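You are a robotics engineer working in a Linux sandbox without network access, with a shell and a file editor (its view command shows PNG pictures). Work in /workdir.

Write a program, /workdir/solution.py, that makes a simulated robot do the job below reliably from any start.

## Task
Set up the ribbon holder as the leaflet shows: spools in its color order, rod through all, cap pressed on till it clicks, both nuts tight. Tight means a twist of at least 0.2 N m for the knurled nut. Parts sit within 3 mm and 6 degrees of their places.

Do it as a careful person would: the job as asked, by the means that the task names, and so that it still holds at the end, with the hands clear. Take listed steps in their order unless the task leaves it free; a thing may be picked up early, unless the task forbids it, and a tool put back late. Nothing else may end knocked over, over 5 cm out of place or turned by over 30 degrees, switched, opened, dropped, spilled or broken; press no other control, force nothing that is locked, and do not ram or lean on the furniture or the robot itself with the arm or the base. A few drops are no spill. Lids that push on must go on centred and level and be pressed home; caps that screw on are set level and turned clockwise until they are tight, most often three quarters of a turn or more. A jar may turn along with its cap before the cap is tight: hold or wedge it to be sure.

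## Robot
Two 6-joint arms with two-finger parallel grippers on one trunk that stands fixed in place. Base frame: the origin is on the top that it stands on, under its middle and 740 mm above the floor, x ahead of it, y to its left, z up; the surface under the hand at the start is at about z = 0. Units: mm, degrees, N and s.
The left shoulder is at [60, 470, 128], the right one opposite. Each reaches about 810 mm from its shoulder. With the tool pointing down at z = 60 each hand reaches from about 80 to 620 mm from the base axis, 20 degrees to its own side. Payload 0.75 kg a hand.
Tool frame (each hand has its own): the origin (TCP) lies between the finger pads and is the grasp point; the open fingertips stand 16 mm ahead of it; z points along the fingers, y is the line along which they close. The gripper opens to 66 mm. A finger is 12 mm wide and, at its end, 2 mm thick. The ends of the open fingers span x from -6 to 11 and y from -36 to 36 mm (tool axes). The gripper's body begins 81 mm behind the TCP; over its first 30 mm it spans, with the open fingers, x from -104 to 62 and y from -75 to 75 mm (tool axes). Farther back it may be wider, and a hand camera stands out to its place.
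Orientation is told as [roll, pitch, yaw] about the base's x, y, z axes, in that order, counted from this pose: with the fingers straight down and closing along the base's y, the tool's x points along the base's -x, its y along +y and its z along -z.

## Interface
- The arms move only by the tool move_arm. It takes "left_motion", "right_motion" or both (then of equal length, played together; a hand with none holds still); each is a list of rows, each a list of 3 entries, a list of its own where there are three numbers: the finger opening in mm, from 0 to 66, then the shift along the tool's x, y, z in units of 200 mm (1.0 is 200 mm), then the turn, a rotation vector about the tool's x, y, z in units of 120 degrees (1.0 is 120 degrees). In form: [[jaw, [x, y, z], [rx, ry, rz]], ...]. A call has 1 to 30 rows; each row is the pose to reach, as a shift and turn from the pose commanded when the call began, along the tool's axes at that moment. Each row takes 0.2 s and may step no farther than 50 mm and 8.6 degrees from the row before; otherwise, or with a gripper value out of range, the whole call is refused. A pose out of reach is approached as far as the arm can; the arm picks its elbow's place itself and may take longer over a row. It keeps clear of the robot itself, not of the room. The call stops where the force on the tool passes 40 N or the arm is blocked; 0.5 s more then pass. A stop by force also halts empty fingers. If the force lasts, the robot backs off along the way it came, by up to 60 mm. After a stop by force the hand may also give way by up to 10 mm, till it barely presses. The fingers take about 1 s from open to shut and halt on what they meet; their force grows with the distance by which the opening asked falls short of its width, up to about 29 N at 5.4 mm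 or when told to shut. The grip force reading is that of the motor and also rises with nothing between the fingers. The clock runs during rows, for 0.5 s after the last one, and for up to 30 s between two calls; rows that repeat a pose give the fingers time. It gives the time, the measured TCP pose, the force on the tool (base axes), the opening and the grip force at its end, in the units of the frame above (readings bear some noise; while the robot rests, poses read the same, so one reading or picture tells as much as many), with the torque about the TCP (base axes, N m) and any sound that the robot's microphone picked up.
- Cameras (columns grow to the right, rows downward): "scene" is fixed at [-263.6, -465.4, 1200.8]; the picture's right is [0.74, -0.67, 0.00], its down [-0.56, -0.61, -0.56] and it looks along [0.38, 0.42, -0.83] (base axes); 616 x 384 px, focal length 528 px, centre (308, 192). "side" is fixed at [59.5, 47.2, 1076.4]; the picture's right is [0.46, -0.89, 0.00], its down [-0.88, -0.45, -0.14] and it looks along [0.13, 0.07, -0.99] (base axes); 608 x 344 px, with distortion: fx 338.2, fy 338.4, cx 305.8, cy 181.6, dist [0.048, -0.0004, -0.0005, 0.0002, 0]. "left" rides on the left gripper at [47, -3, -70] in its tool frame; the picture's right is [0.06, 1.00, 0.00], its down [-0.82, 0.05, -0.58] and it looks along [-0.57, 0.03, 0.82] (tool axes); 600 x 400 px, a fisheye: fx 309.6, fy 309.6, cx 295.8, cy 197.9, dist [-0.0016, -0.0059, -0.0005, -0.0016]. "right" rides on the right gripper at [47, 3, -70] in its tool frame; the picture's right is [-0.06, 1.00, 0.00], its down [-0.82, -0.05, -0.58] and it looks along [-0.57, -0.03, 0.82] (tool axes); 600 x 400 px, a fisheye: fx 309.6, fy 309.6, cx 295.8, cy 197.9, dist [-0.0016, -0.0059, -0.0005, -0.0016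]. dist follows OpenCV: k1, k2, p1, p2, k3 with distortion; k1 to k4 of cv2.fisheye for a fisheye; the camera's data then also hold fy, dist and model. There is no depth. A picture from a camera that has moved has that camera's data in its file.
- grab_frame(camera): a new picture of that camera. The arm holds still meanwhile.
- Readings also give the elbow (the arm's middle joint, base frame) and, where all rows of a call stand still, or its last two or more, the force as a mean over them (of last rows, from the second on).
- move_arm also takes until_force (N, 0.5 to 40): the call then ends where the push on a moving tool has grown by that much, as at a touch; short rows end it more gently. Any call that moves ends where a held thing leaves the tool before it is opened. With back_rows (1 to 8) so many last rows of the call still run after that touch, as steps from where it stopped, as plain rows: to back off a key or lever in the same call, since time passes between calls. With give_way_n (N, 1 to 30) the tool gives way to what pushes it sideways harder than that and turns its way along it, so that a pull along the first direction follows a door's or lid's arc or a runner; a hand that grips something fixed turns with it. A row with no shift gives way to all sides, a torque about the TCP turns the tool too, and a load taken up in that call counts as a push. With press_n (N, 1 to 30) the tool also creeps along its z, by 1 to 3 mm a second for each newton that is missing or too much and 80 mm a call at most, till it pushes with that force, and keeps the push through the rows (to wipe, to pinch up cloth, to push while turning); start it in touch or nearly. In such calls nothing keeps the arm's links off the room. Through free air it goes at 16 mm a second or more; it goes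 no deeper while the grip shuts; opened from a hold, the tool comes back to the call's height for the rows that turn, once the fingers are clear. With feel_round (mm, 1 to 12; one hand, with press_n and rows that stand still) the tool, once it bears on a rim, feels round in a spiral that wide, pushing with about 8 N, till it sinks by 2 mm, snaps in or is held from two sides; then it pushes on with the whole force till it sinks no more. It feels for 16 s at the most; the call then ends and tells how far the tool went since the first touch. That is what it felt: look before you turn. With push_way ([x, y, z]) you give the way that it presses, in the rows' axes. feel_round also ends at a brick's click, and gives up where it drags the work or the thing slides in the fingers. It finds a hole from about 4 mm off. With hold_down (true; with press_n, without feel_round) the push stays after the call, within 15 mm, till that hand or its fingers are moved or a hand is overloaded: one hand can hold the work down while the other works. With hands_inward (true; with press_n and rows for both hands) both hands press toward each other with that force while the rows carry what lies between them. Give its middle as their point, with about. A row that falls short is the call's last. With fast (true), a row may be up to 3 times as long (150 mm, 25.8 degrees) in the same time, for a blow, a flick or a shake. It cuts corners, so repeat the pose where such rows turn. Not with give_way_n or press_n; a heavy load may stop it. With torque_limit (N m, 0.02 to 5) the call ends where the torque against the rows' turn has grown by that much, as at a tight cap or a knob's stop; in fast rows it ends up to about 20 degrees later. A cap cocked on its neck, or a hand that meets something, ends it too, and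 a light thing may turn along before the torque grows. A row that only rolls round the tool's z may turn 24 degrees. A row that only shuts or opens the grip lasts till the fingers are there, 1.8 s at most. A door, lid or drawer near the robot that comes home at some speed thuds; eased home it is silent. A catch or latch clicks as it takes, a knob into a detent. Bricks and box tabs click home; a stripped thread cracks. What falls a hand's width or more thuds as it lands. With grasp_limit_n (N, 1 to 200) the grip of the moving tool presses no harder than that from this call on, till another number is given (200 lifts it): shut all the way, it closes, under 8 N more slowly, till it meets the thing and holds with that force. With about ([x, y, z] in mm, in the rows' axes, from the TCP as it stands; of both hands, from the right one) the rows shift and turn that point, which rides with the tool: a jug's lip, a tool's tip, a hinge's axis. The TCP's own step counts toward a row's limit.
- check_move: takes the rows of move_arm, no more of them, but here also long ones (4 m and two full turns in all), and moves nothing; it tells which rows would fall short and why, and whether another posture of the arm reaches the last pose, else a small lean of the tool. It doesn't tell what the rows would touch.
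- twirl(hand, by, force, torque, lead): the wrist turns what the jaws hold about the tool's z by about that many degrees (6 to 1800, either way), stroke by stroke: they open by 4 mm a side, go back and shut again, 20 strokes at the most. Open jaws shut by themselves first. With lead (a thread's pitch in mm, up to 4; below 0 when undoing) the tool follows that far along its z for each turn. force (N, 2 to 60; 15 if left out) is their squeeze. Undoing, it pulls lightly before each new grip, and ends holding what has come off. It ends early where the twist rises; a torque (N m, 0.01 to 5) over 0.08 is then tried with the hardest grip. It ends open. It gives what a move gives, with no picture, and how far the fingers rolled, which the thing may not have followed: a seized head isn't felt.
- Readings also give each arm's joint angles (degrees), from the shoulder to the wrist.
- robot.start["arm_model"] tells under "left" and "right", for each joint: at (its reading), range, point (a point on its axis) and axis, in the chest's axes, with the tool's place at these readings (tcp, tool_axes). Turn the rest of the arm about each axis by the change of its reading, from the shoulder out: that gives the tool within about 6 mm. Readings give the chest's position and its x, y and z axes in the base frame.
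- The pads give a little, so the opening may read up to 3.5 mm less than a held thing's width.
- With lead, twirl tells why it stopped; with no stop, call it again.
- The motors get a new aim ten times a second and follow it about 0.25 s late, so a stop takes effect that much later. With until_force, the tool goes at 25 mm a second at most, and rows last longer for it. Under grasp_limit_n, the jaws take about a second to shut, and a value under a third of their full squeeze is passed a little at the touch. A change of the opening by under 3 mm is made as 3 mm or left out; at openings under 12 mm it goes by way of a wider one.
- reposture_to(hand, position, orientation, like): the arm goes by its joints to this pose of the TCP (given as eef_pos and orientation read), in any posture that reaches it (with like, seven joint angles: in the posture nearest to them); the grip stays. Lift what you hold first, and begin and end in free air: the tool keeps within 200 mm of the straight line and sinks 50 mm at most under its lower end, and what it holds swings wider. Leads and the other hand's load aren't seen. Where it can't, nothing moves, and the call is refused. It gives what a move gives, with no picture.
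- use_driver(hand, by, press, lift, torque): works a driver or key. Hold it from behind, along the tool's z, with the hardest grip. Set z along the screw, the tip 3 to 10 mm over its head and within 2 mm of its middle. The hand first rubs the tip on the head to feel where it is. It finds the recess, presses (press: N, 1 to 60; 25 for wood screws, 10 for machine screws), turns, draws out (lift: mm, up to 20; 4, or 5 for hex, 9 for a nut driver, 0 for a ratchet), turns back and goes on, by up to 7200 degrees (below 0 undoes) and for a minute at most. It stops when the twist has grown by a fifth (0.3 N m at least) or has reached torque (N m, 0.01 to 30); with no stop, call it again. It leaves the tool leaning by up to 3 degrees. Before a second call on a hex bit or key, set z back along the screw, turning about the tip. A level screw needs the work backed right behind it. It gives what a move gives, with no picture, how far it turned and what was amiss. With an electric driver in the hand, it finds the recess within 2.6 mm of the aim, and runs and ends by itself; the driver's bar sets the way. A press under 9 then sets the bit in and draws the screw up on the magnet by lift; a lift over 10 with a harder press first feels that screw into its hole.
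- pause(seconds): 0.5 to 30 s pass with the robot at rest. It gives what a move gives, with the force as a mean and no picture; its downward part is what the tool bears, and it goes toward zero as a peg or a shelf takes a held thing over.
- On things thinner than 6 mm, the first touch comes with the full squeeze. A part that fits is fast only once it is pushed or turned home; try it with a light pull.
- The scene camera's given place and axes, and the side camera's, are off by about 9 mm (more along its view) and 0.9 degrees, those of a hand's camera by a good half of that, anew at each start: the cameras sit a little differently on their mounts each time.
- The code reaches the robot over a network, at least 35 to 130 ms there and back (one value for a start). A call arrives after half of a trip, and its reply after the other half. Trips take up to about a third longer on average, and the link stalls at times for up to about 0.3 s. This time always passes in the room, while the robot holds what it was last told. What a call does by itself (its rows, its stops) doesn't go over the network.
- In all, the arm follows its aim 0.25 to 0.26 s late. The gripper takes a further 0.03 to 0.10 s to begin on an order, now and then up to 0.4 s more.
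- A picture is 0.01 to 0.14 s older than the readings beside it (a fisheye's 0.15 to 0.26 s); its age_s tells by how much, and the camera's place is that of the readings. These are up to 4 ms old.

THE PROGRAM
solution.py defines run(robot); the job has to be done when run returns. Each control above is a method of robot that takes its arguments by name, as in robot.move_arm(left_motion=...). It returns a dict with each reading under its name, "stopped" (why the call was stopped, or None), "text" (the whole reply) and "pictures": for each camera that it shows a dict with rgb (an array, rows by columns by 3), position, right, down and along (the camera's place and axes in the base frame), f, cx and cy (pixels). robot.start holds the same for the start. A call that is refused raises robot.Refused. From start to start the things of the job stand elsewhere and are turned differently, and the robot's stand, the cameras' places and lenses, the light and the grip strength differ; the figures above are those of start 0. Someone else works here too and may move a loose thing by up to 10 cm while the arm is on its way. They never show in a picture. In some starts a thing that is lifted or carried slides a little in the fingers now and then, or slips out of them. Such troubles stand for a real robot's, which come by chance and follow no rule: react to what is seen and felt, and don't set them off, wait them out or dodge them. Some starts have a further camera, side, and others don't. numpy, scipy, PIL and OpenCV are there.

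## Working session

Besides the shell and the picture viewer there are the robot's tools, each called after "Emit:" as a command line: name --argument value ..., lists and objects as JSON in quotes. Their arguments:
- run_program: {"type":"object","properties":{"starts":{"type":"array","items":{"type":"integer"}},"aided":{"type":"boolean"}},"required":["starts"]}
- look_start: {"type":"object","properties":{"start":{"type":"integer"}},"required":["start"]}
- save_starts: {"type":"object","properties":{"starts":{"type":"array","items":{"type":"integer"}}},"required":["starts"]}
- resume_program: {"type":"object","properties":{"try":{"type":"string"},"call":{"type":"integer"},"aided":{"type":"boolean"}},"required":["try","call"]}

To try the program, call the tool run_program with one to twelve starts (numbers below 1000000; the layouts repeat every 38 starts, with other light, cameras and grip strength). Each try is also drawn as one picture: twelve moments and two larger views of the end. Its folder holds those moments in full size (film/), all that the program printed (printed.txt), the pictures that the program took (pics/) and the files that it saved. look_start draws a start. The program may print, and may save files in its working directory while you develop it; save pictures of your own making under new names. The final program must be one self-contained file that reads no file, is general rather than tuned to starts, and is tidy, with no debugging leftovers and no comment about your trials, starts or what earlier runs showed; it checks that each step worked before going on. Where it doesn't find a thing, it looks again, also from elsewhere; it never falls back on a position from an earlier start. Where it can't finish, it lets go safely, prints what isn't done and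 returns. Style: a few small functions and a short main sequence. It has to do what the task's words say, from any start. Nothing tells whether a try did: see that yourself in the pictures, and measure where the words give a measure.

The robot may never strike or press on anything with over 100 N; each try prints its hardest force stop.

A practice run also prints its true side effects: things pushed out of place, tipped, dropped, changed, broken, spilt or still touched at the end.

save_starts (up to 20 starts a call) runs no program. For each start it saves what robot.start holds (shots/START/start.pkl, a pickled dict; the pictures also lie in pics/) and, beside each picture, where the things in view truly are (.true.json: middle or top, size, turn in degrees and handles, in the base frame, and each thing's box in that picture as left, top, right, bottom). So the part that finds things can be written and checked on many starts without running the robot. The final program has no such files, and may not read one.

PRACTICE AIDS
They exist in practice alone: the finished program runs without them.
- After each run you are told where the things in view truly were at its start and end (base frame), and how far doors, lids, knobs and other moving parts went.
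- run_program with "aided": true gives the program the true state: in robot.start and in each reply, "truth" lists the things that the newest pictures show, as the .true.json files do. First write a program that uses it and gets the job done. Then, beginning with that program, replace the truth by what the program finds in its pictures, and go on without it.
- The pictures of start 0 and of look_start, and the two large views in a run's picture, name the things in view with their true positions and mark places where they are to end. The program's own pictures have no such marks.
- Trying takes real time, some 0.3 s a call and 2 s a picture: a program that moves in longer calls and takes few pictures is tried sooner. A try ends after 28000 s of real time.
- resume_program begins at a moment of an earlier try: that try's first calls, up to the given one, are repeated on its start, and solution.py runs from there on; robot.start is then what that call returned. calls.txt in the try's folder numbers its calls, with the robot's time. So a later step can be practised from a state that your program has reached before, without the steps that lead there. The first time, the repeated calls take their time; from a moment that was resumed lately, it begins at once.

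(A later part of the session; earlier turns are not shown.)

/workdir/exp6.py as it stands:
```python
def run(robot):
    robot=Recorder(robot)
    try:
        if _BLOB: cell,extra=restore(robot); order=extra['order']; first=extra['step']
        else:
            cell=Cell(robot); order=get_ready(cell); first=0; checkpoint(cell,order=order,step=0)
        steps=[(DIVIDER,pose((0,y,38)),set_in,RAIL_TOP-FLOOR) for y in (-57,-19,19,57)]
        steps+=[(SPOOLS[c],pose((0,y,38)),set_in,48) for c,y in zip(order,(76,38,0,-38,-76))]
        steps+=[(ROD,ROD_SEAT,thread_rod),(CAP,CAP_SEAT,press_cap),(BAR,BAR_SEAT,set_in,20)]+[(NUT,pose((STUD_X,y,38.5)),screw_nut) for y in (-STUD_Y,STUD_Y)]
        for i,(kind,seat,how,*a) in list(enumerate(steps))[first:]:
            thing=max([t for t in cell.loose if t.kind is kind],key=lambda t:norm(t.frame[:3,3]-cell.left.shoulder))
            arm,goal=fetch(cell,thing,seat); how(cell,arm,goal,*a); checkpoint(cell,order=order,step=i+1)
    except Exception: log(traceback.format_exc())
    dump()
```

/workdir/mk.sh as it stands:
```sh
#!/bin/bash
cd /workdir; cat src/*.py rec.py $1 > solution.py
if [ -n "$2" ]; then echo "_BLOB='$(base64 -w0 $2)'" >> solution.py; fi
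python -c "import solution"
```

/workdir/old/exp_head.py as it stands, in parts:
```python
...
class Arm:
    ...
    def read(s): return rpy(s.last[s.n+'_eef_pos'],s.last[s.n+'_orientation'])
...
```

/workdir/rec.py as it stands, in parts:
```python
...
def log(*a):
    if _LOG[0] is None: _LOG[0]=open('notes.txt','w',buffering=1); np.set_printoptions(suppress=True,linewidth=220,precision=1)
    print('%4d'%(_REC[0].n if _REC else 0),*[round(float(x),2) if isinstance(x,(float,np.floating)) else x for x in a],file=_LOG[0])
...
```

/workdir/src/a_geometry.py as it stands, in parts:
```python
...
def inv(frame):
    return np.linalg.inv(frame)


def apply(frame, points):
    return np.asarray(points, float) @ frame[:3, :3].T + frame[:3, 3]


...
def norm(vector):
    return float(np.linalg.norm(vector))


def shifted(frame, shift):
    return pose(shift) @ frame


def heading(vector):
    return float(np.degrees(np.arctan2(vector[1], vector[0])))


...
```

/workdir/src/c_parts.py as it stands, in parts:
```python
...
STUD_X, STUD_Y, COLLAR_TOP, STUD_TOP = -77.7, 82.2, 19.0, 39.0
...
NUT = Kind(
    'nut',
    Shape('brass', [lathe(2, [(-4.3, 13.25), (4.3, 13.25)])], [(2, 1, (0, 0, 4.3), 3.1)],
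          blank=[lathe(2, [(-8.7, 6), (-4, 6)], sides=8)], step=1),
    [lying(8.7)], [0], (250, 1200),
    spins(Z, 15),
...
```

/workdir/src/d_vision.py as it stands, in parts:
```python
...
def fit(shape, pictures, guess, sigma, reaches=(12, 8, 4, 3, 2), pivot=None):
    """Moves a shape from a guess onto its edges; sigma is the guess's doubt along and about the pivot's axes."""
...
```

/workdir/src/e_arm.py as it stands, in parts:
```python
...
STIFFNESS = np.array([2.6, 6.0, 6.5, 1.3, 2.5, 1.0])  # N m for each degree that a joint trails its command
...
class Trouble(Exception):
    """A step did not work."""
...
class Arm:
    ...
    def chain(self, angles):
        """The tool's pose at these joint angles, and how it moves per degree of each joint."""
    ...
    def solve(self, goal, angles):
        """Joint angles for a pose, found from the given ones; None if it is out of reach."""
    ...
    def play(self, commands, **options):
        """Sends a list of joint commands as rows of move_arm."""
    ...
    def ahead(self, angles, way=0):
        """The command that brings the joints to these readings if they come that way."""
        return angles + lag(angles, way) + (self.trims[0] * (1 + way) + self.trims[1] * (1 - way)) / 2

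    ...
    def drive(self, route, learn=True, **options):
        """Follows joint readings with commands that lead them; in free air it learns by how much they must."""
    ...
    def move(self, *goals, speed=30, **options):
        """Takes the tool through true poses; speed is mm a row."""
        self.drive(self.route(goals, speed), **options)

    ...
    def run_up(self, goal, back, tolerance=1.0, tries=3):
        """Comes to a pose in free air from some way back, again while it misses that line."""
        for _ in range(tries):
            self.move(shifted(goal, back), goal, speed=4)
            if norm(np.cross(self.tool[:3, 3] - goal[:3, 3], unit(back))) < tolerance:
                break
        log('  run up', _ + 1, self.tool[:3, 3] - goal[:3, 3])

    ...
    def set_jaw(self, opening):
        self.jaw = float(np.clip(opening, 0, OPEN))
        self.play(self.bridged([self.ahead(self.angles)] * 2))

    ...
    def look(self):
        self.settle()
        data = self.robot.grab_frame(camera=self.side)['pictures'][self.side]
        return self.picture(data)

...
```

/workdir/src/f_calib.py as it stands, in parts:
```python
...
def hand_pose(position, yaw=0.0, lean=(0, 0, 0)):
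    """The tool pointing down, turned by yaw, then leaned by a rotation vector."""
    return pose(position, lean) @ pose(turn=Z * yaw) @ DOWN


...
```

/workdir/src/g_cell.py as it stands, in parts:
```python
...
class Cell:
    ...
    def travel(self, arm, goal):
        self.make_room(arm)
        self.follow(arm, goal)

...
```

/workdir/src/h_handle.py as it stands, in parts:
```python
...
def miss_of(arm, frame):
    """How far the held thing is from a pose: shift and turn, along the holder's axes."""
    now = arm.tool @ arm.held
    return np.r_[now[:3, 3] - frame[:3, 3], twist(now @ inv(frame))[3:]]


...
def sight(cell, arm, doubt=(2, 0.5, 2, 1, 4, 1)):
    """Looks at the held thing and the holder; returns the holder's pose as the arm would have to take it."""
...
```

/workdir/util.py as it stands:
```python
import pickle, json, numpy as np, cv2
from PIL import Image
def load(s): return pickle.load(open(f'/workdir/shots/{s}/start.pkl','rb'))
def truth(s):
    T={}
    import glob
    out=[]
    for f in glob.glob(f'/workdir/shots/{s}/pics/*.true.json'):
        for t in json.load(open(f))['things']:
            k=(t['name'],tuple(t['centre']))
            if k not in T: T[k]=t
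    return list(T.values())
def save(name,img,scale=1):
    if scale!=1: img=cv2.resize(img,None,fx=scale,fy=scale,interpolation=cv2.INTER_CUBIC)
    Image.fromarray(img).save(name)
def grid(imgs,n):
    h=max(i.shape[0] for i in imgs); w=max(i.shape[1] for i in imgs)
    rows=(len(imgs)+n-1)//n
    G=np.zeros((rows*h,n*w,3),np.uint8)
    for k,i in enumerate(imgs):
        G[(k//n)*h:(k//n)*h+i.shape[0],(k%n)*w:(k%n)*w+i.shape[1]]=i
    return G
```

```bash
cd /workdir && cat src/h_handle.py src/i_steps.py
```

```text
# ---------------------------------------------------------------- picking and placing

STANDOFF = 45.0


def jaw_for(width):
    return min(OPEN, round(width + 12))


def holds(cell, arm, thing, frame, grip):
    """The ways to have a thing in this grip at a pose, as (cost, the thing's pose), the cheapest first."""
    hold, width, _ = grip
    hand = (make_fingers(jaw_for(width)), HAND)
    frames = [frame @ symmetry for symmetry in thing.kind.symmetries]
    leans = [angle_between((each @ hold)[:3, 2], -Z) for each in frames]
    rated = []
    for index in np.argsort(leans):
        lean, tool = leans[index], frames[index] @ hold
        if lean > min([62] + [cost + 10 for cost, _ in rated]):
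            break
        tools = tool, backed(tool, STANDOFF / 2), backed(tool, STANDOFF), shifted(tool, Z * STANDOFF)
        postures = [arm.posture(each) for each in tools[::3]]
        if all(angles is not None for angles in postures):
            room = min(cell.room([(shape, each) for shape in hand], thing) for each in tools)
            strain = max(0, 35 - postures[1][2]) + abs(postures[0][5]) / 20
            if room > 0.3:
                rated.append((lean + strain + 12 * max(0, 2.5 - room) + max(0, 8 - room), frames[index]))
    return sorted(rated, key=lambda each: each[0])


def plans(cell, thing, start, goal, arms=None):
    """The ways in which one arm can take a thing from one pose to another: (cost, arm, grip, start, goal)."""
    found = []
    for arm in arms or cell.arms:
        near = all(norm((frame[:3, 3] - arm.shoulder)[:2]) < 740 for frame in (start, goal))
        for grip in thing.kind.grips if near else ():
            ends = holds(cell, arm, thing, goal, grip)
            starts = holds(cell, arm, thing, start, grip) if ends else []
            found += [(first + last + grip[2], arm, grip, begin, end) for first, begin in starts[:6] for last, end in ends[:1]]
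    return sorted(found, key=lambda plan: plan[0])


def approach(cell, options):
    """Brings a hand before a thing by the first plan that the robot accepts; returns that plan."""
    for plan in options[:12]:
        _, arm, (hold, _, _), start, _ = plan
        tool = start @ hold
        cell.make_room(arm)
        if cell.way(arm, backed(tool, STANDOFF), tool):
            log('approach', arm.side, 'cost', round(plan[0]), twist(tool))
            cell.travel(arm, backed(tool, STANDOFF))
            return plan
        log('  refused', twist(tool))
    raise Trouble('no arm can get at it')


def shut_on(arm, tool, width):
    """Goes in to a pose and grips what is there; returns where the thing's grip point then is in the tool."""
    arm.jaw = float(jaw_for(width))
    arm.run_up(backed(tool, 22), -15 * tool[:3, 2], 1.5, 2)
    arm.move(tool, speed=5)
    arm.set_jaw(0)
    slip = twist(inv(arm.tool) @ tool)
    log('  closed', arm.opening, slip, arm.force)
    if not width - 4.5 < arm.opening < width + 2:
        raise Trouble('the fingers missed it')
    return pose(slip[:3] * [1, 0, 1], slip[3:] * [0, 1, 0])


def grasp(cell, thing, options):
    """Shuts a hand on a loose thing; returns the arm and the goal planned."""
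    log('pick', thing.kind.name)
    _, arm, (hold, width, _), start, goal = approach(cell, options)
    picture = cell.look(arm)
    score, thing.frame = refit(thing.kind.rough, [picture], start)
    log('  seen', score, twist(thing.frame)[:3] - twist(start)[:3], twist(thing.frame @ inv(start))[3:])
    keep('seen', picture, [thing.body])
    if score < 0.2:
        raise Trouble('it is not where it was')
    arm.held = shut_on(arm, thing.frame @ hold, width) @ inv(hold)
    arm.thing = thing
    return arm, goal


def pick(cell, thing, options):
    arm, goal = grasp(cell, thing, options)
    if thing.kind is DIVIDER:
        draw_out(cell, arm)
    arm.move(shifted(arm.tool, Z * 30), speed=8)
    return arm, goal


def draw_out(cell, arm):
    """Slides the dividers' block, by the divider in the hand, until the arm has room to take each of them."""
    normal = unit(arm.thing.frame[:3, 1] * [1, 1, 0])
    normal *= np.sign(normal @ (arm.thing.frame[:3, 3] - arm.shoulder))
    row = [thing for thing in cell.loose if thing.kind is DIVIDER and thing.support]
    for distance in range(0, 41, 4):
        if all(norm((thing.frame[:3, 3] + distance * normal - arm.shoulder)[:2]) > 175 for thing in row):
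            break
    if distance and arm.thing.support and not cell.drawn:
        log('  draw', distance)
        start = arm.tool[:3, 3]
        arm.move(shifted(arm.tool, normal * (distance + 1)), speed=3, learn=False)
        for thing in row:
            shift = normal * (normal @ (arm.tool[:3, 3] - start) - 1)
            thing.frame, thing.support[1][:] = shifted(thing.frame, shift), shifted(thing.support[1], shift)
        cell.drawn = True


def miss_of(arm, frame):
    """How far the held thing is from a pose: shift and turn, along the holder's axes."""
    now = arm.tool @ arm.held
    return np.r_[now[:3, 3] - frame[:3, 3], twist(now @ inv(frame))[3:]]


def sight_holder(cell, arm, picture):
    """The holder's pose as the arm that took a picture has to take it."""
    picture.hiding = [thing.body for thing in cell.seated] + ([(arm.thing.kind.shape, arm.tool @ arm.held)] if arm.thing else [])
    holder = fit(HOLDER, [picture], ORIGIN, (1.5, 1.5, 1.5, 0.3, 0.3, 0.3), (8, 4, 3, 2), pose(arm.tool[:3, 3]))
    log('  holder', holder.share, holder.count, twist(holder.frame @ pose(arm.tool[:3, 3])) - np.r_[arm.tool[:3, 3], 0, 0, 0])
    picture.hiding = [(HOLDER, holder.frame)]
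    return holder.frame


def sight(cell, arm, doubt=(2, 0.5, 2, 1, 4, 1)):
    """Looks at the held thing and the holder; returns the holder's pose as the arm would have to take it."""
    picture, shape = cell.look(arm), arm.thing.kind.shape
    picture.hiding = []
    found = fit(shape, [picture], arm.tool @ arm.held, doubt, (12, 8, 4, 3, 2), arm.tool)
    change = twist(inv(arm.tool) @ found.frame @ inv(arm.held))
    arm.held = inv(arm.tool) @ found.frame
    log('  sight', found.share, found.count, change)
    holder = sight_holder(cell, arm, picture)
    keep('sight', picture, [(shape, found.frame), (HOLDER, holder)])
    return holder


def spots(cell, thing):
    """Poses in which a thing could lie on the table between the arms, the roomiest and handiest first."""
    rated = []
    for rest, support in thing.kind.rests:
        for x, y, yaw in np.mgrid[140:421:20, -120:121:30, 0:180:45].reshape(3, -1).T if support is None else ():
            frame = pose(apply(cell.left.base, (x, y, 0)) * [1, 1, 0] + Z * TABLE, Z * yaw) @ rest
            room = min(gap((thing.kind.shape, frame), other, 35) for other in cell.obstacles(thing))
            if room > 8 and cell.ground(frame[:3, 3]) == TABLE:
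                rated.append((np.hypot(x - 240, 2 * y) / 10 + yaw / 45 - room, frame))
        if rated:
            break
    return [frame for _, frame in sorted(rated, key=lambda each: each[0])]


def lay_down(cell, arm, frame):
    tool = frame @ inv(arm.held)
    cell.travel(arm, shifted(tool, Z * 25))
    arm.move(shifted(tool, Z * 8), speed=4)
    arm.move(shifted(tool, -Z), speed=3, learn=False)
    log('  laid', miss_of(arm, frame), arm.force)
    let_go(arm).support = None


def fetch(cell, thing, seat):
    """Gets a thing into a hand that can seat it, by way of the table if need be."""
    options = plans(cell, thing, thing.frame, seat)
    if not options or options[0][0] > 90:
        for spot in spots(cell, thing)[:12]:
            second = plans(cell, thing, spot, seat)
            first = second and plans(cell, thing, thing.frame, spot)
            if first:
                lay_down(cell, *pick(cell, thing, first))
                options = plans(cell, thing, thing.frame, seat)
                break
    return pick(cell, thing, options)


def let_go(arm):
    thing, arm.thing = arm.thing, None
    thing.frame = arm.tool @ arm.held
    arm.set_jaw(jaw_for(arm.opening))
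    arm.move(backed(arm.tool, STANDOFF), speed=10)
    arm.set_jaw(OPEN)
    return thing


def check(cell, arm, thing, seat):
    picture = cell.look(arm)
    picture.hiding += [other.body for other in cell.seated]
    found = fit(thing.kind.shape, [picture], seat, (3, 3, 3, 3, 3, 3))
    log('  check', found.share, found.count, found.frame[:3, 3] - seat[:3, 3], twist(found.frame @ inv(seat))[3:])
    keep('check', picture, [(thing.kind.shape, found.frame)])
    cell.loose.remove(thing)
    cell.seated.append(thing)


def set_in(cell, arm, seat, depth):
    """Lowers the held thing into a seat that is so deep."""
    cell.travel(arm, shifted(seat, Z * (depth + 14)) @ inv(arm.held))
    for attempt in range(12):
        if attempt % 3 == 0:
            place = sight(cell, arm) @ seat
        tool = place @ inv(arm.held)
        arm.run_up(shifted(tool, Z * (depth + 4)), Z * 10, 1.2, 2)
        arm.move(shifted(tool, Z * (depth - 6)), speed=3, learn=False)
        log('  entering', miss_of(arm, place), arm.force)
        if miss_of(arm, place)[2] < depth - 2.8:
            break
        arm.move(shifted(tool, Z * (depth + 14)), speed=4, learn=False)
    else:
        raise Trouble(f'the {arm.thing.kind.name} does not go in')
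    for z in range(int(depth) - 14, 0, -8):
        arm.move(shifted(tool, Z * z), speed=4, learn=False)
        log('  going', z, miss_of(arm, place), arm.force)
    arm.move(shifted(tool, -Z), speed=4, learn=False)
    log('  down', miss_of(arm, place), arm.force)
    check(cell, arm, let_go(arm), place)


# ---------------------------------------------------------------- the steps

ROD_SEAT = pose((0, -WALL_OUT - 11.4, ROD_HEIGHT))
CAP_SEAT = pose((0, WALL_OUT + 12, ROD_HEIGHT))
BAR_SEAT = pose((STUD_X, 0, COLLAR_TOP + 5.4))
ROD_LENGTH = 230.3


def sight_rod(cell, arm):
    """Finds the rod in the hand, with the other hand's camera on its tip; returns the holder's pose for this arm."""
    pictures = [cell.look(each) for each in (arm, cell.left)]
    holders = [sight_holder(cell, each, picture) for each, picture in zip((arm, cell.left), pictures)]
    pictures[1].hiding = pictures[0].hiding
    pictures[1].frame = holders[0] @ inv(holders[1]) @ pictures[1].frame
    fits = [fit(ROD.shape, pictures, arm.tool @ pose(turn=Y * droop) @ arm.held, (1, 0.5, 1, 1, 2, 1), (5, 4, 3, 2), arm.tool)
            for droop in np.arange(-9, 4, 0.75)]
    log('  counts', [each.count for each in fits])
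    found = max(fits, key=lambda each: each.count)
    log('  rod', found.share, found.count, twist(inv(arm.tool) @ found.frame @ inv(arm.held)), 'tip', apply(inv(holders[0]) @ found.frame, Y * ROD_LENGTH))
    for tag, picture in zip('ab', pictures):
        keep('rod' + tag, picture, [(ROD.shape, found.frame), (HOLDER, holders[0])])
    arm.held = inv(arm.tool) @ found.frame
    return holders[0]


def thread_rod(cell, arm, seat):
    def tool_at(tip):
        return holder @ shifted(seat, Y * (tip - ROD_LENGTH - seat[1, 3])) @ inv(arm.held)

    def tip_now():
        return apply(inv(holder) @ arm.tool @ arm.held, Y * ROD_LENGTH)

    holder = ORIGIN
    cell.travel(arm, shifted(tool_at(-WALL_OUT - 20), Z * 8))
    cell.watch(cell.left, (0, -WALL_OUT - 25, ROD_HEIGHT), (0, -15, 15, -30), 37, 80)
    for _ in range(2):
        holder = sight_rod(cell, arm)
        arm.run_up(tool_at(-WALL_OUT - 8), -10 * Y)
        log('  tip', tip_now())
    for tip in (-95, -85, -45, 0, 45, 85, 99, 105, 117.7):
        arm.move(tool_at(tip), speed=4, learn=False)
        log('  tip', tip, tip_now(), 'head', (inv(holder) @ arm.tool @ arm.held)[:3, 3], arm.force)
        if tip == -85:
            keep('in', cell.look(cell.left), [(ROD.shape, inv(holder) @ arm.tool @ arm.held)])
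            cell.watch(cell.left, (0, WALL_OUT + 5, ROD_HEIGHT), (-45, -30, -60, 0), 37, 80)
        if tip > 90:
            keep('far', cell.look(cell.left), [(ROD.shape, inv(holder) @ arm.tool @ arm.held)])
        if tip_now()[1] < tip - 5:
            keep('stuck', cell.look(arm), [(ROD.shape, arm.tool @ arm.held)])
            raise Trouble('the rod is stuck')
    check(cell, arm, let_go(arm), holder @ seat)


def press_cap(cell, arm, seat):
    cell.travel(arm, shifted(seat, Y * 32) @ inv(arm.held))
    rod, other = next(thing for thing in cell.seated if thing.kind is ROD), cell.right
    _, _, (hold, width, _), start, _ = approach(cell, plans(cell, rod, ROD_SEAT, ROD_SEAT, [other]))
    other.held = shut_on(other, sight_holder(cell, other, cell.look(other)) @ start @ hold, width) @ inv(hold)
    other.thing = rod
    back = other.tool
    place = sight(cell, arm) @ seat
    tool = place @ inv(arm.held)
    arm.run_up(shifted(tool, Y * 21), Y * 10)
    arm.move(tool, speed=3, learn=False)
    for f in (8, 16, 24):
        other.press(Y * f)
        log('  back', f, other.tool[:3, 3] - back[:3, 3], other.force, other.torque * 10)
    for f in range(8, 60, 4):
        arm.press(-Y * f)
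        other.note(arm.reply)
        log('  cap', f, miss_of(arm, place), arm.force, arm.torque * 10, 'right', other.tool[:3, 3] - back[:3, 3], other.force)
        if arm.reply['stopped']:
            other.lose_track()
            break
        if 'click' in arm.reply['text']:
            break
    keep('cap', cell.look(arm), [(CAP.shape, arm.tool @ arm.held)])
    arm.set_jaw(0)
    other.set_jaw(0)
    check(cell, arm, let_go(arm), place)
    let_go(other)


def screw_nut(cell, arm, seat):
    top = shifted(seat, Z * (STUD_TOP + 8.7 - seat[2, 3]))
    cell.travel(arm, shifted(top, Z * 14) @ inv(arm.held))
    holder = sight(cell, arm)
    tool = holder @ top @ inv(arm.held)
    arm.run_up(shifted(tool, Z * 4), Z * 10, 0.6, 4)
    arm.move(shifted(tool, -Z * 4), speed=2, learn=False)
    log('  nut', miss_of(arm, holder @ top), arm.force)
    level = hand_pose((*apply(holder, seat[:3, 3])[:2], arm.tool[2, 3]), heading(-arm.tool[:3, 0]))
    for stroke in range(12):
        anchor = arm.solve(shifted(level, -Z * 0.8 * stroke), arm.angles + arm.offsets) - arm.offsets
        arm.set_jaw(38)
        arm.play([arm.ahead(np.r_[arm.angles[:5], angle]) for angle in np.linspace(arm.angles[5], 160, 16)])
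        anchor[5] = 160
        arm.drive(np.linspace(arm.angles, anchor, 3), learn=False)
        arm.set_jaw(23)
        log('  back', arm.tool[:3, 3] - level[:3, 3], arm.force, arm.torque * 10, arm.opening, arm.reply['left_grip_force'])
        picture = cell.look(arm)
        found = fit(NUT.shape, [picture], holder @ shifted(seat, Z * 3), (1, 1, 3, 1, 1, 1), (12, 8, 4, 3, 2))
        log('  seen', found.share, found.frame[:3, 3] - apply(holder, seat[:3, 3]))
        keep('nut', picture, [(NUT.shape, found.frame)])
        load = np.degrees(arm.chain(arm.angles)[1][:3].T @ (-Z * 8)) / 1000 / STIFFNESS
        arm.play([arm.ahead(np.r_[anchor[:5], angle]) + load for angle in np.linspace(160, -160, 17)], torque_limit=0.15)
        log('  stroke', arm.angles[5], arm.tool[:3, 3] - level[:3, 3], arm.force, arm.torque * 10, arm.opening)
        if arm.reply['stopped']:
            arm.set_jaw(0)
            for k in range(12):
                arm.play([arm.command - np.eye(6)[5] * 1.0] * 2)
                log('  tight', arm.angles[5], arm.command[5], arm.torque * 10)
                if arm.torque[2] > 0.5:
                    break
            break
    check(cell, arm, let_go(arm), holder @ seat)
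```

```bash
cd /workdir && ls runs | tail -30; ls runs/026_start0 | head -80; grep -v "TEXT" runs/026_start0/notes.txt | tail -90 | cut -c1-200
```

```text
008_start24
008_start30
008_start7
009_start2
010_start0
010_start30
011_start0
011_start2
012_start0
012_start2
013_start0
014_start2
014_start7
015_start0
016_start0
016_start2
017_start0
018_start0
019_start0
019_start7
020_start0
020_start11
020_start2
020_start7
021_start0
022_start0
023_start0
024_start0
025_start0
026_start0
calls.txt
ck0481.pkl
ck0509.pkl
ck0608.pkl
ck0699.pkl
film
film.png
k0434_seen.jpg
k0434_seen.pkl
k0452_sight.jpg
k0452_sight.pkl
k0471_cap.jpg
k0471_cap.pkl
k0478_check.jpg
k0478_check.pkl
k0490_seen.jpg
k0490_seen.pkl
k0499_sight.jpg
k0499_sight.pkl
k0509_check.jpg
k0509_check.pkl
k0514_seen.jpg
k0514_seen.pkl
k0522_sight.jpg
k0522_sight.pkl
k0533_nut.jpg
k0533_nut.pkl
k0540_nut.jpg
k0540_nut.pkl
k0547_nut.jpg
k0547_nut.pkl
k0554_nut.jpg
k0554_nut.pkl
k0561_nut.jpg
k0561_nut.pkl
k0568_nut.jpg
k0568_nut.pkl
k0575_nut.jpg
k0575_nut.pkl
k0582_nut.jpg
k0582_nut.pkl
k0589_nut.jpg
k0589_nut.pkl
k0608_check.jpg
k0608_check.pkl
k0614_seen.jpg
k0614_seen.pkl
k0622_sight.jpg
k0622_sight.pkl
k0631_nut.jpg
k0631_nut.pkl
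k0638_nut.jpg
k0638_nut.pkl
k0645_nut.jpg
k0645_nut.pkl
k0652_nut.jpg
k0652_nut.pkl
k0659_nut.jpg
k0659_nut.pkl
k0666_nut.jpg
k0666_nut.pkl
k0673_nut.jpg
k0673_nut.pkl
k0680_nut.jpg
k0680_nut.pkl
k0699_check.jpg
k0699_check.pkl
moves.pkl
notes.txt
pics
printed.txt
solution.py
 531   back [-0.6  0.3  0.5] [ 2.5 -4.3  0.4] [ 1.8 -0.5  0. ] 25.9 16.3
 533   seen 0.73 [-0.5 -0.   5.7]
 534   stroke -159.7 [-0.6  0.2 -0.1] [-1.8  3.7 -0.3] [-1.1 -1.3  0.2] 25.9
 538   back [-0.6 -1.5  0.2] [-1.1  0.9 -0.3] [-1.5 -0.7  0.3] 26.3 16.0
 540   seen 0.72 [-0.6 -0.   4.9]
 541   stroke -159.19 [ 0.7 -0.8 -2.4] [ 2.9 -8.1  0.5] [0.8 1.4 0.5] 25.5
 545   back [-0.5 -0.7 -0.2] [-0.6  1.8  0.2] [-1.8 -0.7 -0.3] 26.3 17.2
 547   seen 0.7 [-0.6 -0.   4.1]
 548   stroke -159.4 [ 0.1 -0.2 -1.4] [ 2.8 -3.7  5.3] [2.  0.2 0.4] 26.3
 552   back [-0.7 -0.5 -1.9] [-2.   4.  -1.3] [-2.7 -0.6 -0.4] 25.5 15.5
 554   seen 0.73 [-0.6 -0.2  3.2]
 555   stroke -159.3 [ 0.2 -0.4 -3. ] [ 2.3 -4.   1.5] [1.3 0.1 0.5] 25.5
 559   back [-0.6  1.9 -3.7] [-1.1  4.3 -0.4] [-1.4 -1.6 -0.1] 25.9 16.9
 561   seen 0.64 [-0.5  0.   2.4]
 562   stroke -159.39 [-1.2  0.8 -4.5] [-1.6  3.9 -1. ] [-1.4 -1.7  0.5] 25.9
 566   back [-0.7  0.1 -3.5] [-0.4  2.1  0.5] [-0.2 -1.5  0.6] 26.3 16.9
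 568   seen 0.68 [-0.6 -0.1  1.2]
 569   stroke -159.39 [-0.4  0.2 -4.5] [ 2.8 -6.6  2.9] [ 1.4 -0.1  0.2] 26.3
 573   back [-0.5  0.1 -4.5] [-1.6  4.1  0.5] [-2.4 -0.6  0. ] 25.5 13.1
 575   seen 0.69 [-0.5 -0.1  0.4]
 576   stroke -159.83 [ 2.2 -2.3 -5. ] [  6.  -10.    1.2] [-1.3 -0.7  0.7] 25.5
 580   back [-0.6  1.3 -5.8] [-0.6  2.2  0.4] [-0.8  1.2  0. ] 26.3 16.2
 582   seen 0.64 [-0.5 -0.2  0.2]
 583   stroke -159.61 [ 1.4 -1.5 -6.5] [ 1.8 -4.5  0. ] [-3.  -1.3  0.4] 25.5
 587   back [-0.4 -2.  -3. ] [ 1.1 -2.3 -0.3] [1.6 2.6 0.2] 25.9 16.3
 589   seen 0.66 [-0.6 -0.2 -0.3]
 590 STOPPED left stopped in row 5 (left hand): the held thing left the tool; the commanded pose is now the measured one
 590   stroke 85.89 [-12.6  -6.1  -4.6] [ 0.9 -3.1  1.2] [ 1.7  1.1 -0.1] 24.1
 592   tight 84.98 84.89 [-1.8 -1.1  0.1]
 593   tight 84.41 83.89 [-1.3 -0.7  0.2]
 594   tight 83.11 82.89 [-0.3 -0.2  0.4]
 595   tight 81.93 81.89 [2.4 0.6 0.1]
 596   tight 81.3 80.89 [1. 0. 0.]
 597   tight 80.33 79.89 [0.2 0.  0.2]
 598   tight 79.21 78.89 [1.1 0.3 0.1]
 599   tight 78.1 77.89 [0.5 0.  0.6]
 600   tight 76.89 76.89 [1.7 0.2 0.3]
 601   tight 76.49 75.89 [2.5 0.8 0.3]
 602   tight 75.32 74.89 [-2.5 -0.1  0.5]
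 603   tight 74.28 73.89 [-0.6 -0.4 -0.1]
 608   check 0.73 79 [-0.3  0.1 -0.9] [ 0.7  3.2 -0.3]
 608 CHECKPOINT {'order': ['red', 'orange', 'yellow', 'green', 'blue'], 'step': 13} real 286 clock 946.2
 608 pick nut
 609 approach left cost 6 [-43.9 350.2  18.2   4.3 179.9   0. ]
 614   seen 0.59 [-0.6  0.4  0.5] [-0.  -0.   4.7]
 615   run up 1 [-0.  -0.2 -0.7]
 617   closed 25.2 [-0.4  1.3 -0.2 -0.2  0.1 -0.1] [ 1.3 -0.7 -1.6]
 622   sight 0.67 53 [-1.   0.1  0.2 -0.1  2.1 -0.1]
 622   holder 0.9 275 [ 0.3  0.2  0.6 -0.1  0.   0.1]
 624   run up 2 [ 0.2  0.1 -0.1]
 625   nut [-0.6 -0.2 -4.   0.2 -0.   0. ] [-0.1 -0.4 13.3]
 629   back [-0.4 -0.7  1.5] [ 3.2 -3.3  0. ] [2.3 0.4 0. ] 26.3 16.2
 631   seen 0.68 [-0.5 -0.1  5.9]
 632   stroke -159.18 [-0.1 -0.3  0.5] [ 0.2 -2.  -0.1] [0.2 0.4 0.3] 26.3
 636   back [-0.3 -0.9 -0. ] [ 0.8 -0.8  1.4] [2.2 0.8 0.1] 25.5 13.7
 638   seen 0.68 [-0.4 -0.2  5. ]
 639   stroke -158.87 [-0.  -0.2 -0.9] [ 1.3 -1.1  0.1] [-0.1  0.2  0.4] 25.5
 643   back [-0.5 -0.6 -0.9] [ 2.5 -2.3  0.3] [1.8 1.4 0.1] 26.3 16.5
 645   seen 0.64 [-0.5 -0.2  4.1]
 646   stroke -159.29 [ 0.1  0.  -1.7] [ 0.6 -1.6 -0.1] [1.7 0.6 0.2] 26.3
 650   back [-0.5 -0.2 -1.9] [0.4 1.7 0. ] [-1.7  0.3 -0.2] 25.9 15.9
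 652   seen 0.69 [-0.4 -0.2  3.4]
 653   stroke -158.79 [-0.7  0.1 -2.6] [ 2.7 -3.4  0.5] [0.4 1.2 0.8] 25.9
 657   back [-0.6  0.1 -3.2] [ 4.1 -3.4  1.7] [1.9 1.3 0. ] 25.9 16.4
 659   seen 0.68 [-0.5 -0.2  2.5]
 660   stroke -158.98 [-0.3  0.2 -3.8] [ 1.4  0.3 -0.2] [0.8 1.1 0.7] 25.5
 664   back [-0.5 -0.7 -3.3] [-1.5  1.5 -0.1] [ 0.8 -0.8  0.1] 26.3 18.5
 666   seen 0.69 [-0.6 -0.4  1.6]
 667   stroke -159.12 [-0.1 -0.1 -4.2] [-1.3  0.9  0.7] [-0.9 -0.8  0.1] 26.3
 671   back [-0.5 -0.5 -5.4] [ 2.   0.7 -0.1] [1.2 0.6 0.1] 25.5 15.7
 673   seen 0.67 [-0.5 -0.3  0.8]
 674   stroke -159.82 [ 2.5 -2.  -5. ] [ 6.  -5.1  2.4] [-1.2 -0.7  1. ] 25.5
 678   back [-0.5 -0.8 -5.5] [ 0.3  0.5 -0.2] [ 1.4 -0.3 -0.2] 26.3 16.7
 680   seen 0.69 [-0.5 -0.2  0.2]
 681 STOPPED left stopped in row 7 (left hand): the held thing left the tool; the commanded pose is now the measured one
 681   stroke 55.21 [-15.1  -1.6  -5.9] [-0.5  1.6  1.8] [ 1.9  1.3 -0.2] 20.4
 683   tight 55.39 54.25 [2.9 1.6 0.8]
 684   tight 54.4 53.25 [-1.  -0.3  1.1]
 685   tight 53.5 52.25 [-1.  -0.1  0.7]
 686   tight 52.01 51.25 [0.5 0.2 0.4]
 687   tight 51.6 50.25 [-1.4 -0.7  1.2]
 688   tight 50.29 49.25 [3.  1.2 0.8]
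 689   tight 49.11 48.25 [2.8 1.2 0.6]
 690   tight 48.81 47.25 [2.2 1.8 1.2]
 691   tight 47.32 46.25 [ 0.4 -0.4  0.6]
 692   tight 46.21 45.25 [0.9 0.9 0.8]
 693   tight 45.28 44.25 [1.9 1.8 1.2]
 694   tight 43.9 43.25 [1.9 0.5 0.5]
 699   check 0.74 81 [-0.3  0.1 -0.5] [1.2 2.2 0.1]
 699 CHECKPOINT {'order': ['red', 'orange', 'yellow', 'green', 'blue'], 'step': 14} real 437 clock 1097.5
```

```bash
cd /workdir && cat show.py dv.py; tail -130 runs/026_start0/calls.txt | head -60 | cut -c1-160
```

```text
import sys,glob
from util import *
from PIL import Image
fs=[]
for a in sys.argv[3:]: fs+=sorted(glob.glob('/workdir/runs/'+a))
ims=[np.array(Image.open(f).convert('RGB')) for f in fs]
for im,f in zip(ims,fs): cv2.putText(im,f[14:],(10,30),0,1,(255,255,0),2)
save('/workdir/v/a.png',grid(ims,int(sys.argv[1])),float(sys.argv[2]))
import sys,glob
from util import *
def loadsrc(names):
    g=globals()
    for n in names: exec(compile(open(glob.glob(f'/workdir/src/{n}_*.py')[0]).read(),n,'exec'),g)
loadsrc(sorted(f[13] for f in glob.glob('/workdir/src/*.py')))
def camT(p):
    T=np.eye(4); T[:3,:3]=Rotation.from_matrix(np.array([p['right'],p['down'],p['along']]).T).as_matrix(); T[:3,3]=p['position']; return T
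def readT(r,h):
    T=np.eye(4); T[:3,:3]=Rotation.from_euler('xyz',r[h+'_orientation'],degrees=True).as_matrix(); T=T@DOWN; T[:3,3]=r[h+'_eef_pos']; return T
def draw(pic,items,s=2,reach=2,crop=None):
    im=cv2.resize(np.clip(pic.rgb*170,0,255).astype(np.uint8),None,fx=s,fy=s,interpolation=cv2.INTER_CUBIC)
    for sh,T in items:
        P,f,n,w=match_edges(pic,sh,T,reach)
        px=pic.project(apply(T,P)) if len(P) else []
        for a,b,ww in zip(px,f,w):
            ok=ww>.3 and np.linalg.norm(a-b)<1
            cv2.circle(im,tuple(np.round(((a+.5)*s-.5)*16).astype(int)),14,(255,0,255) if ok else (255,0,0) if ww>.3 else (0,0,255),-1,cv2.LINE_AA,4)
    if crop: im=im[int(crop[1]*s):int(crop[3]*s),int(crop[0]*s):int(crop[2]*s)]
    return im
from scipy.spatial import cKDTree
def shots(run):
    L=pickle.load(open(f'/workdir/runs/{run}/log.pkl','rb')); out=[]; last=L[0][2]; tag=None
    for name,kw,r in L[1:]:
        if name=='grab_frame':
            c=kw['camera']
            out.append(dict(cam=c,data=r['pictures'][c],reply=last,tag=kw['tag']))
        elif 'clock' in r: last=r
    return L[0][2],out
def gains_of(p):
    im=p['rgb'][10:140,60:540].reshape(-1,3).astype(float)+1
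    hsv=cv2.cvtColor(np.float32(im[None]),cv2.COLOR_RGB2HSV)[0]
    ok=(hsv[:,1]<.35)&(hsv[:,2]>70)&(im[:,2]>.9*im[:,1])
    return TABLE_RGB/np.median(im[ok],0)
def fitdims(build,D,items,free,iters=6,reach=3,prior={},sig=(5,5,5,3,3,3),verbose=True):
    """items: list of [pictures,T]"""
    D=dict(D)
    for it in range(iters):
        S=build(D); disp=[]
        for k in free:
            S2=build({**D,k:D[k]+.01})
            key=lambda s:np.c_[s.points,s.faces.sum(1)*2]
            j=cKDTree(key(S2)).query(key(S))[1]; d=(S2.points[j]-S.points); d-=S.tangents*(d*S.tangents).sum(1,keepdims=True)
            d[np.linalg.norm(d,axis=1)>.05]=0
            disp.append(d/.01)
        disp=np.stack(disp,1); tree=cKDTree(S.points)
        A=np.zeros((len(free),)*2); b=np.zeros(len(free)); sh=[]; rs=[]
        for item in items:
            pics,T=item[:2]; sg=item[2] if len(item)>2 else sig
            f=fit(S,pics,T,sg,(reach,2)); item[1]=T=f.frame; sh.append(f.share)
            Js=[];ms=[];ws=[]
            for p in pics:
                m=match_edges(p,S,T,reach)
                if not len(m[0]): continue
                miss,J=edge_system(p,m,T,T)
                Js.append(np.c_[J,(disp[tree.query(m[0])[1]]*J[:,None,:3]).sum(2)]); ms.append(miss); ws.append(m[3]/(1+(miss/(.35*reach))**2)**2)
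            if not Js: continue
            J=np.vstack(Js);miss=np.concatenate(ms);w=np.concatenate(ws); rs.append(np.sqrt((w*miss**2).sum()/w.sum()))
            H=J.T@(J*w[:,None]); g=J.T@(w*miss); H[:6,:6]+=np.diag(1/np.square(sg))
            K=np.linalg.solve(H[:6,:6],H[:6,6:]); A+=H[6:,6:]-H[6:,:6]@K; b+=g[6:]-K.T@g[:6]
        A+=np.eye(len(free))*.5
        st=np.linalg.solve(A,b)
        for k,s in zip(free,st): D[k]=float(D[k]+s)
    if verbose: print({k:round(v,2) for k,v in D.items()},'share',np.mean(sh).round(3),'rms',np.mean(rs).round(3),'last step',np.abs(st).max().round(3))
    return D
log=print
def kept(f):
    D=pickle.load(open(f,'rb')); p=Picture(D['data'],D['frame'],np.ones(3)); p.rgb=np.float32(D['rgb']); p.hsv=cv2.cvtColor(cv2.GaussianBlur(p.rgb,(0,0),.8),cv2.COLOR_RGB2HSV); p.clear=np.float32(D['clear']); return p,D['frames']
np.set_printoptions(suppress=True,linewidth=200,precision=2)
569 893.3 s move_arm
570 897.2 s move_arm
571 898.5 s move_arm
572 899.5 s move_arm
573 900.6 s pause
574 900.6 s grab_frame
575 905.2 s move_arm
576 906.1 s move_arm
577 909.9 s move_arm
578 911.2 s move_arm
579 912.7 s move_arm
580 913.8 s pause
581 913.9 s grab_frame
582 918.1 s move_arm
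583 919.0 s move_arm
584 922.8 s move_arm
585 924.1 s move_arm
586 925.1 s move_arm
587 926.2 s pause
588 926.2 s grab_frame
589 928.5 s move_arm
590 929.8 s move_arm
591 930.8 s move_arm
592 931.7 s move_arm
593 932.6 s move_arm
594 933.6 s move_arm
595 934.5 s move_arm
596 935.5 s move_arm
597 936.4 s move_arm
598 937.4 s move_arm
599 938.3 s move_arm
600 939.3 s move_arm
601 940.2 s move_arm
602 941.2 s move_arm
603 942.1 s move_arm
604 944.1 s move_arm
605 945.0 s move_arm
606 946.2 s pause
607 946.2 s grab_frame
608 949.1 s check_move
609 949.9 s reposture_to
610 950.1 s check_move
611 954.5 s move_arm
612 955.6 s pause
613 955.7 s grab_frame
614 957.9 s move_arm
615 959.8 s move_arm
616 960.8 s move_arm
617 962.5 s move_arm
618 962.8 s check_move
619 967.3 s move_arm
620 968.5 s pause
621 968.5 s grab_frame
622 970.4 s move_arm
623 972.5 s move_arm
624 974.3 s move_arm
625 975.2 s move_arm
626 979.0 s move_arm
627 980.3 s move_arm
628 981.3 s move_arm
```

```bash
cd /workdir && python show.py 2 0.6 '026_start0/k0589_nut.jpg' '026_start0/k0608_check.jpg' '026_start0/k0680_nut.jpg' '026_start0/k0699_check.jpg'; cat runs/026_start0/printed.txt | tail -20; grep -n "TEXT" runs/026_start0/notes.txt | tail -20 | cut -c1-250
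```

```text
18: 460   TEXT move_arm heard: snap
28: 469   TEXT move_arm stopped in row 5 (left hand): the force on the tool passed its limit at 40 N (the readings are from after the stop); the commanded pose is now the measured one
81: 590   TEXT move_arm stopped in row 5 (left hand): the held thing left the tool; the commanded pose is now the measured one
130: 681   TEXT move_arm stopped in row 7 (left hand): the held thing left the tool; the commanded pose is now the measured one
```

View /workdir/v/a.png

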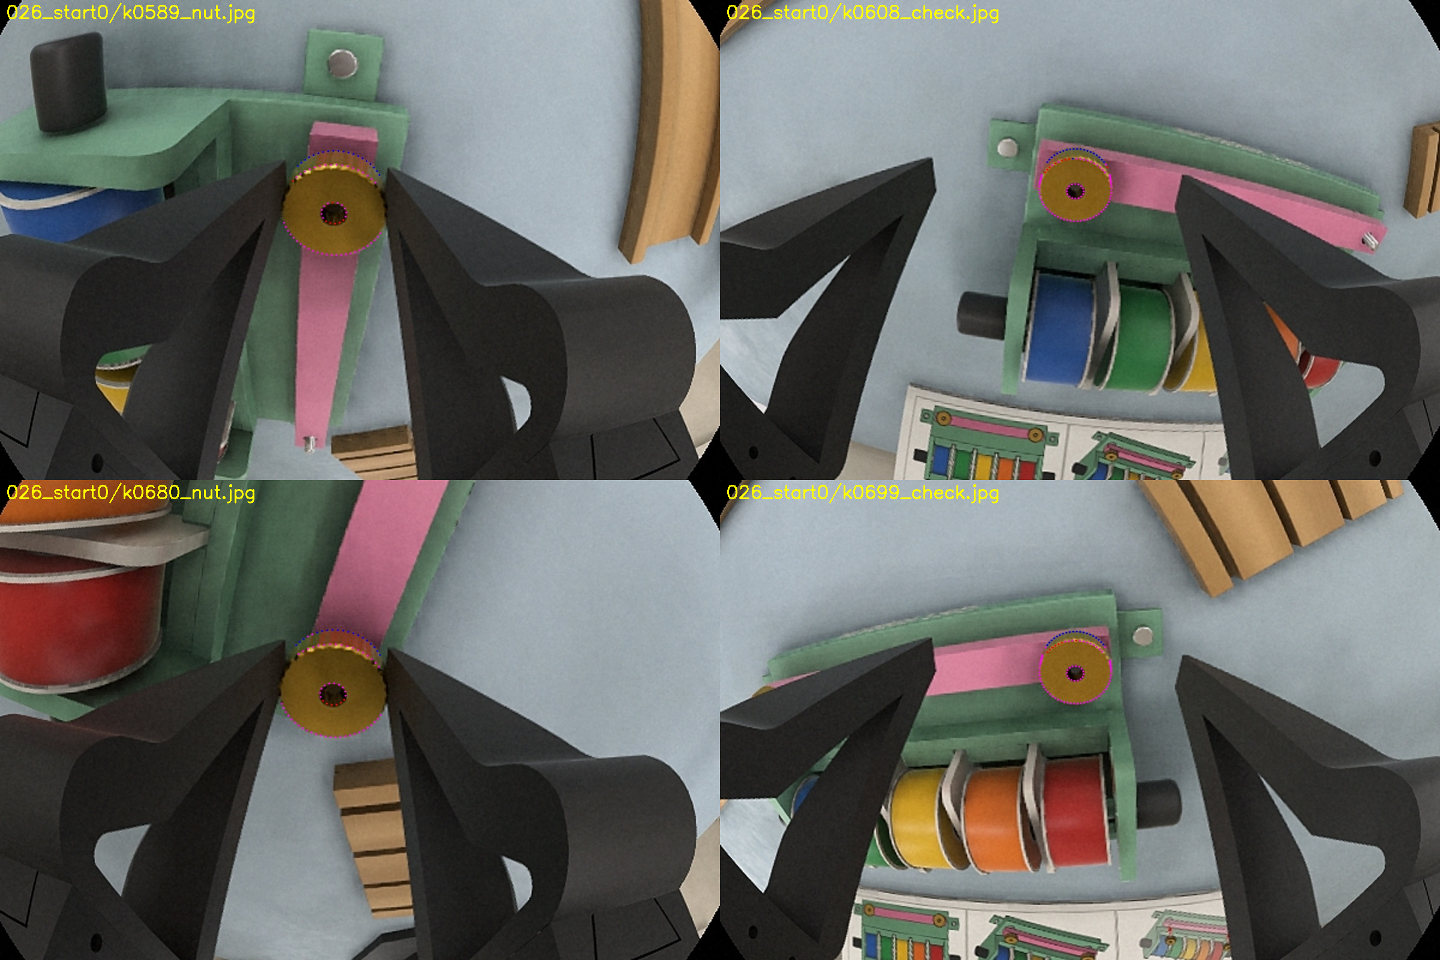

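```bash
cd /workdir && grep -h -i "twirl" runs/02[3-5]_start0/notes.txt | cut -c1-400 | head; grep -n "twirl" -B6 -A3 runs/024_start0/solution.py runs/023_start0/solution.py runs/025_start0/solution.py | cut -c1-200 | head -60; sed -n 500,512p runs/026_start0/calls.txt; grep CHECKPOINT runs/026_start0/notes.txt; python - <<'E'
import pickle
D=pickle.load(open('/workdir/runs/026_start0/k0589_nut.pkl','rb')); print(D['truth'])
E
python -c "
import json,glob
f=sorted(glob.glob('/workdir/shots/0/pics/*left*.true.json'))
print(f); print(open(f[0]).read()[:1500])"
```

```text
 534   TEXT twirl fingers rolled: 133.0
 534   TEXT twirl strokes: 5
 534   TEXT twirl stopped: the arm has no room for the strokes
 534   twirl [  -1.5    1.2   -1.9    1.9    1.3 -153.4] 25.9 [ 2.5 -1.8  0.9] the arm has no room for the strokes
 537   TEXT twirl fingers rolled: 1.0
 537   TEXT twirl strokes: 1
 537   TEXT twirl stopped: the grip shut on nothing
 537   twirl [   4.6   -0.7  -19.2    2.9   -0.5 -112.6] 30.3 [ 5.9 -5.2  4. ] the grip shut on nothing
 540   TEXT twirl fingers rolled: 0.0
 540   TEXT twirl strokes: 0
runs/023_start0/solution.py-1391-    arm.run_up(shifted(tool, Z * 4), Z * 10, 0.6, 4)
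runs/023_start0/solution.py-1392-    for z in (0, -3, -6, -9):
runs/023_start0/solution.py-1393-        arm.move(shifted(tool, Z * z), speed=2, learn=False)
runs/023_start0/solution.py-1394-        log('  nut', z, miss_of(arm, holder @ top), arm.force)
runs/023_start0/solution.py-1395-    keep('nut', cell.look(arm), [(NUT.shape, arm.tool @ arm.held)])
runs/023_start0/solution.py-1396-    for _ in range(4):
runs/023_start0/solution.py:1397:        arm.note(arm.robot.twirl(hand=arm.side, by=900, force=20, torque=0.3, lead=1.0))
runs/023_start0/solution.py:1398:        log('  twirl', miss_of(arm, holder @ top), arm.opening, arm.force, arm.reply['stopped'])
runs/023_start0/solution.py-1399-        keep('nut', cell.look(arm), [(NUT.shape, seat)])
runs/023_start0/solution.py-1400-    arm.lose_track()
runs/023_start0/solution.py-1401-    check(cell, arm, let_go(arm), holder @ seat)
500 771.6 s move_arm
501 773.3 s move_arm
502 774.7 s move_arm
503 776.0 s move_arm
504 777.0 s move_arm
505 778.9 s move_arm
506 779.9 s move_arm
507 781.0 s pause
508 781.0 s grab_frame
509 783.9 s check_move
510 784.4 s check_move
511 789.4 s move_arm
512 790.5 s pause
 481 CHECKPOINT {'order': ['red', 'orange', 'yellow', 'green', 'blue'], 'step': 11} real 92 clock 739.2
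 509 CHECKPOINT {'order': ['red', 'orange', 'yellow', 'green', 'blue'], 'step': 12} real 127 clock 781.0
 608 CHECKPOINT {'order': ['red', 'orange', 'yellow', 'green', 'blue'], 'step': 13} real 286 clock 946.2
 699 CHECKPOINT {'order': ['red', 'orange', 'yellow', 'green', 'blue'], 'step': 14} real 437 clock 1097.5
{}
['/workdir/shots/0/pics/000_left.true.json']
{"time_s": 0.0, "things": [{"name": "spool divider", "centre": [158.0, 368.0, 27.0], "size": [4.0, 69.0, 44.0], "yaw": -61.0, "tilt": 0, "foot_top_z": [5.0, 49.0], "box": [335, -146, 393, -71]}, {"name": "spool divider", "centre": [174.0, 338.0, 27.0], "size": [4.0, 69.0, 44.0], "yaw": -61.0, "tilt": 0, "foot_top_z": [5.0, 49.0], "box": [305, -135, 353, -63]}, {"name": "spool divider", "centre": [191.0, 308.0, 27.0], "size": [4.0, 69.0, 44.0], "yaw": -61.0, "tilt": 0, "foot_top_z": [5.0, 49.0], "box": [261, -122, 312, -50]}, {"name": "spool divider", "centre": [207.0, 279.0, 27.0], "size": [4.0, 69.0, 44.0], "yaw": -61.0, "tilt": 0, "foot_top_z": [5.0, 49.0], "box": [215, -108, 280, -30]}, {"name": "small ribbon spool", "centre": [168.0, -135.0, 33.0], "size": [56.0, 56.0, 28.0], "yaw": -160.0, "tilt": 90, "foot_top_z": [4.0, 62.0]}, {"name": "small ribbon spool", "centre": [112.0, 20.0, 33.0], "size": [56.0, 56.0, 28.0], "yaw": -160.0, "tilt": 90, "foot_top_z": [4.0, 62.0], "box": [20, -84, 54, -53]}, {"name": "small ribbon spool", "centre": [187.0, -186.0, 33.0], "size": [56.0, 56.0, 28.0], "yaw": -160.0, "tilt": 90, "foot_top_z": [4.0, 62.0]}, {"name": "small ribbon spool", "centre": [131.0, -31.0, 33.0], "size": [56.0, 56.0, 28.0], "yaw": -160.0, "tilt": 90, "foot_top_z": [4.0, 62.0], "box": [12, -64, 31, -40]}, {"name": "small ribbon spool", "centre": [149.0, -83.0, 33.0], "size": [56.0, 56.0, 28.0], "yaw": -160.0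, "tilt": 90, "foot_top_z": [4.0, 62.0]}, {"name": "spool 
```

```bash
cd /workdir && cat > o1.py <<'E'
def truth_nuts():
    T=_REC[0].truth
    T=T['things'] if isinstance(T,dict) and 'things' in T else T
    if isinstance(T,dict): T=[t for v in T.values() for t in (v['things'] if isinstance(v,dict) else v)]
    return [{k:v for k,v in t.items() if k not in('box','size','name')} for t in T if 'nut' in t['name']][:2]
def screw_nut(cell, arm, seat):
    top = shifted(seat, Z * (STUD_TOP + 8.7 - seat[2, 3]))
    cell.travel(arm, shifted(top, Z * 14) @ inv(arm.held))
    holder = sight(cell, arm)
    tool = holder @ top @ inv(arm.held)
    arm.run_up(shifted(tool, Z * 4), Z * 10, 0.6, 4)
    arm.move(shifted(tool, -Z * 4), speed=2, learn=False)
    log('  nut', miss_of(arm, holder @ top), arm.force)
    level = hand_pose((*apply(holder, seat[:3, 3])[:2], arm.tool[2, 3]), heading(-arm.tool[:3, 0]))
    for stroke in range(9):
        anchor = arm.solve(shifted(level, -Z * 0.8 * min(stroke,7)), arm.angles + arm.offsets) - arm.offsets
        arm.set_jaw(38)
        arm.play([arm.ahead(np.r_[arm.angles[:5], angle]) for angle in np.linspace(arm.angles[5], 160, 16)])
        anchor[5] = 160
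        arm.drive(np.linspace(arm.angles, anchor, 3), learn=False)
        arm.set_jaw(0)
        log('  back', arm.tool[:3, 3] - level[:3, 3], arm.force, arm.torque * 10, arm.opening, arm.reply['left_grip_force'])
        picture = cell.look(arm)
        found = fit(NUT.shape, [picture], holder @ shifted(seat, Z * 3), (1, 1, 3, 1, 1, 1), (12, 8, 4, 3, 2))
        h=found.frame[2, 3] - apply(holder, seat[:3, 3])[2]
        log('  seen', found.share, found.frame[:3, 3] - apply(holder, seat[:3, 3]), truth_nuts())
        load = np.degrees(arm.chain(arm.angles)[1][:3].T @ (-Z * 4)) / 1000 / STIFFNESS
        if h>1.6:
            arm.play([arm.ahead(np.r_[anchor[:5], angle]) + load for angle in np.linspace(160, -160, 17)])
            log('  stroke', arm.angles[5], arm.tool[:3, 3] - level[:3, 3], arm.force, arm.torque * 10, arm.opening)
            continue
        for a in range(160,-160,-10):
            arm.play([arm.ahead(np.r_[anchor[:5], angle]) + load for angle in (a-5,a-10)])
            log('  step', arm.angles[5], arm.angles[5]-arm.command[5], arm.tool[:3, 3] - level[:3, 3], arm.force, arm.torque * 10, arm.opening,arm.reply['left_grip_force'])
            if a%40==0 or arm.torque[2]>.15: cell.look(arm); log('    ',truth_nuts())
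            if norm((arm.tool[:3, 3] - level[:3, 3])[:2])>4.5 or arm.reply['stopped']: raise Trouble('end')
E
cat o1.py exp6.py > e.py; ./mk.sh e.py runs/026_start0/ck0509.pkl
```

```text
(no output)
```

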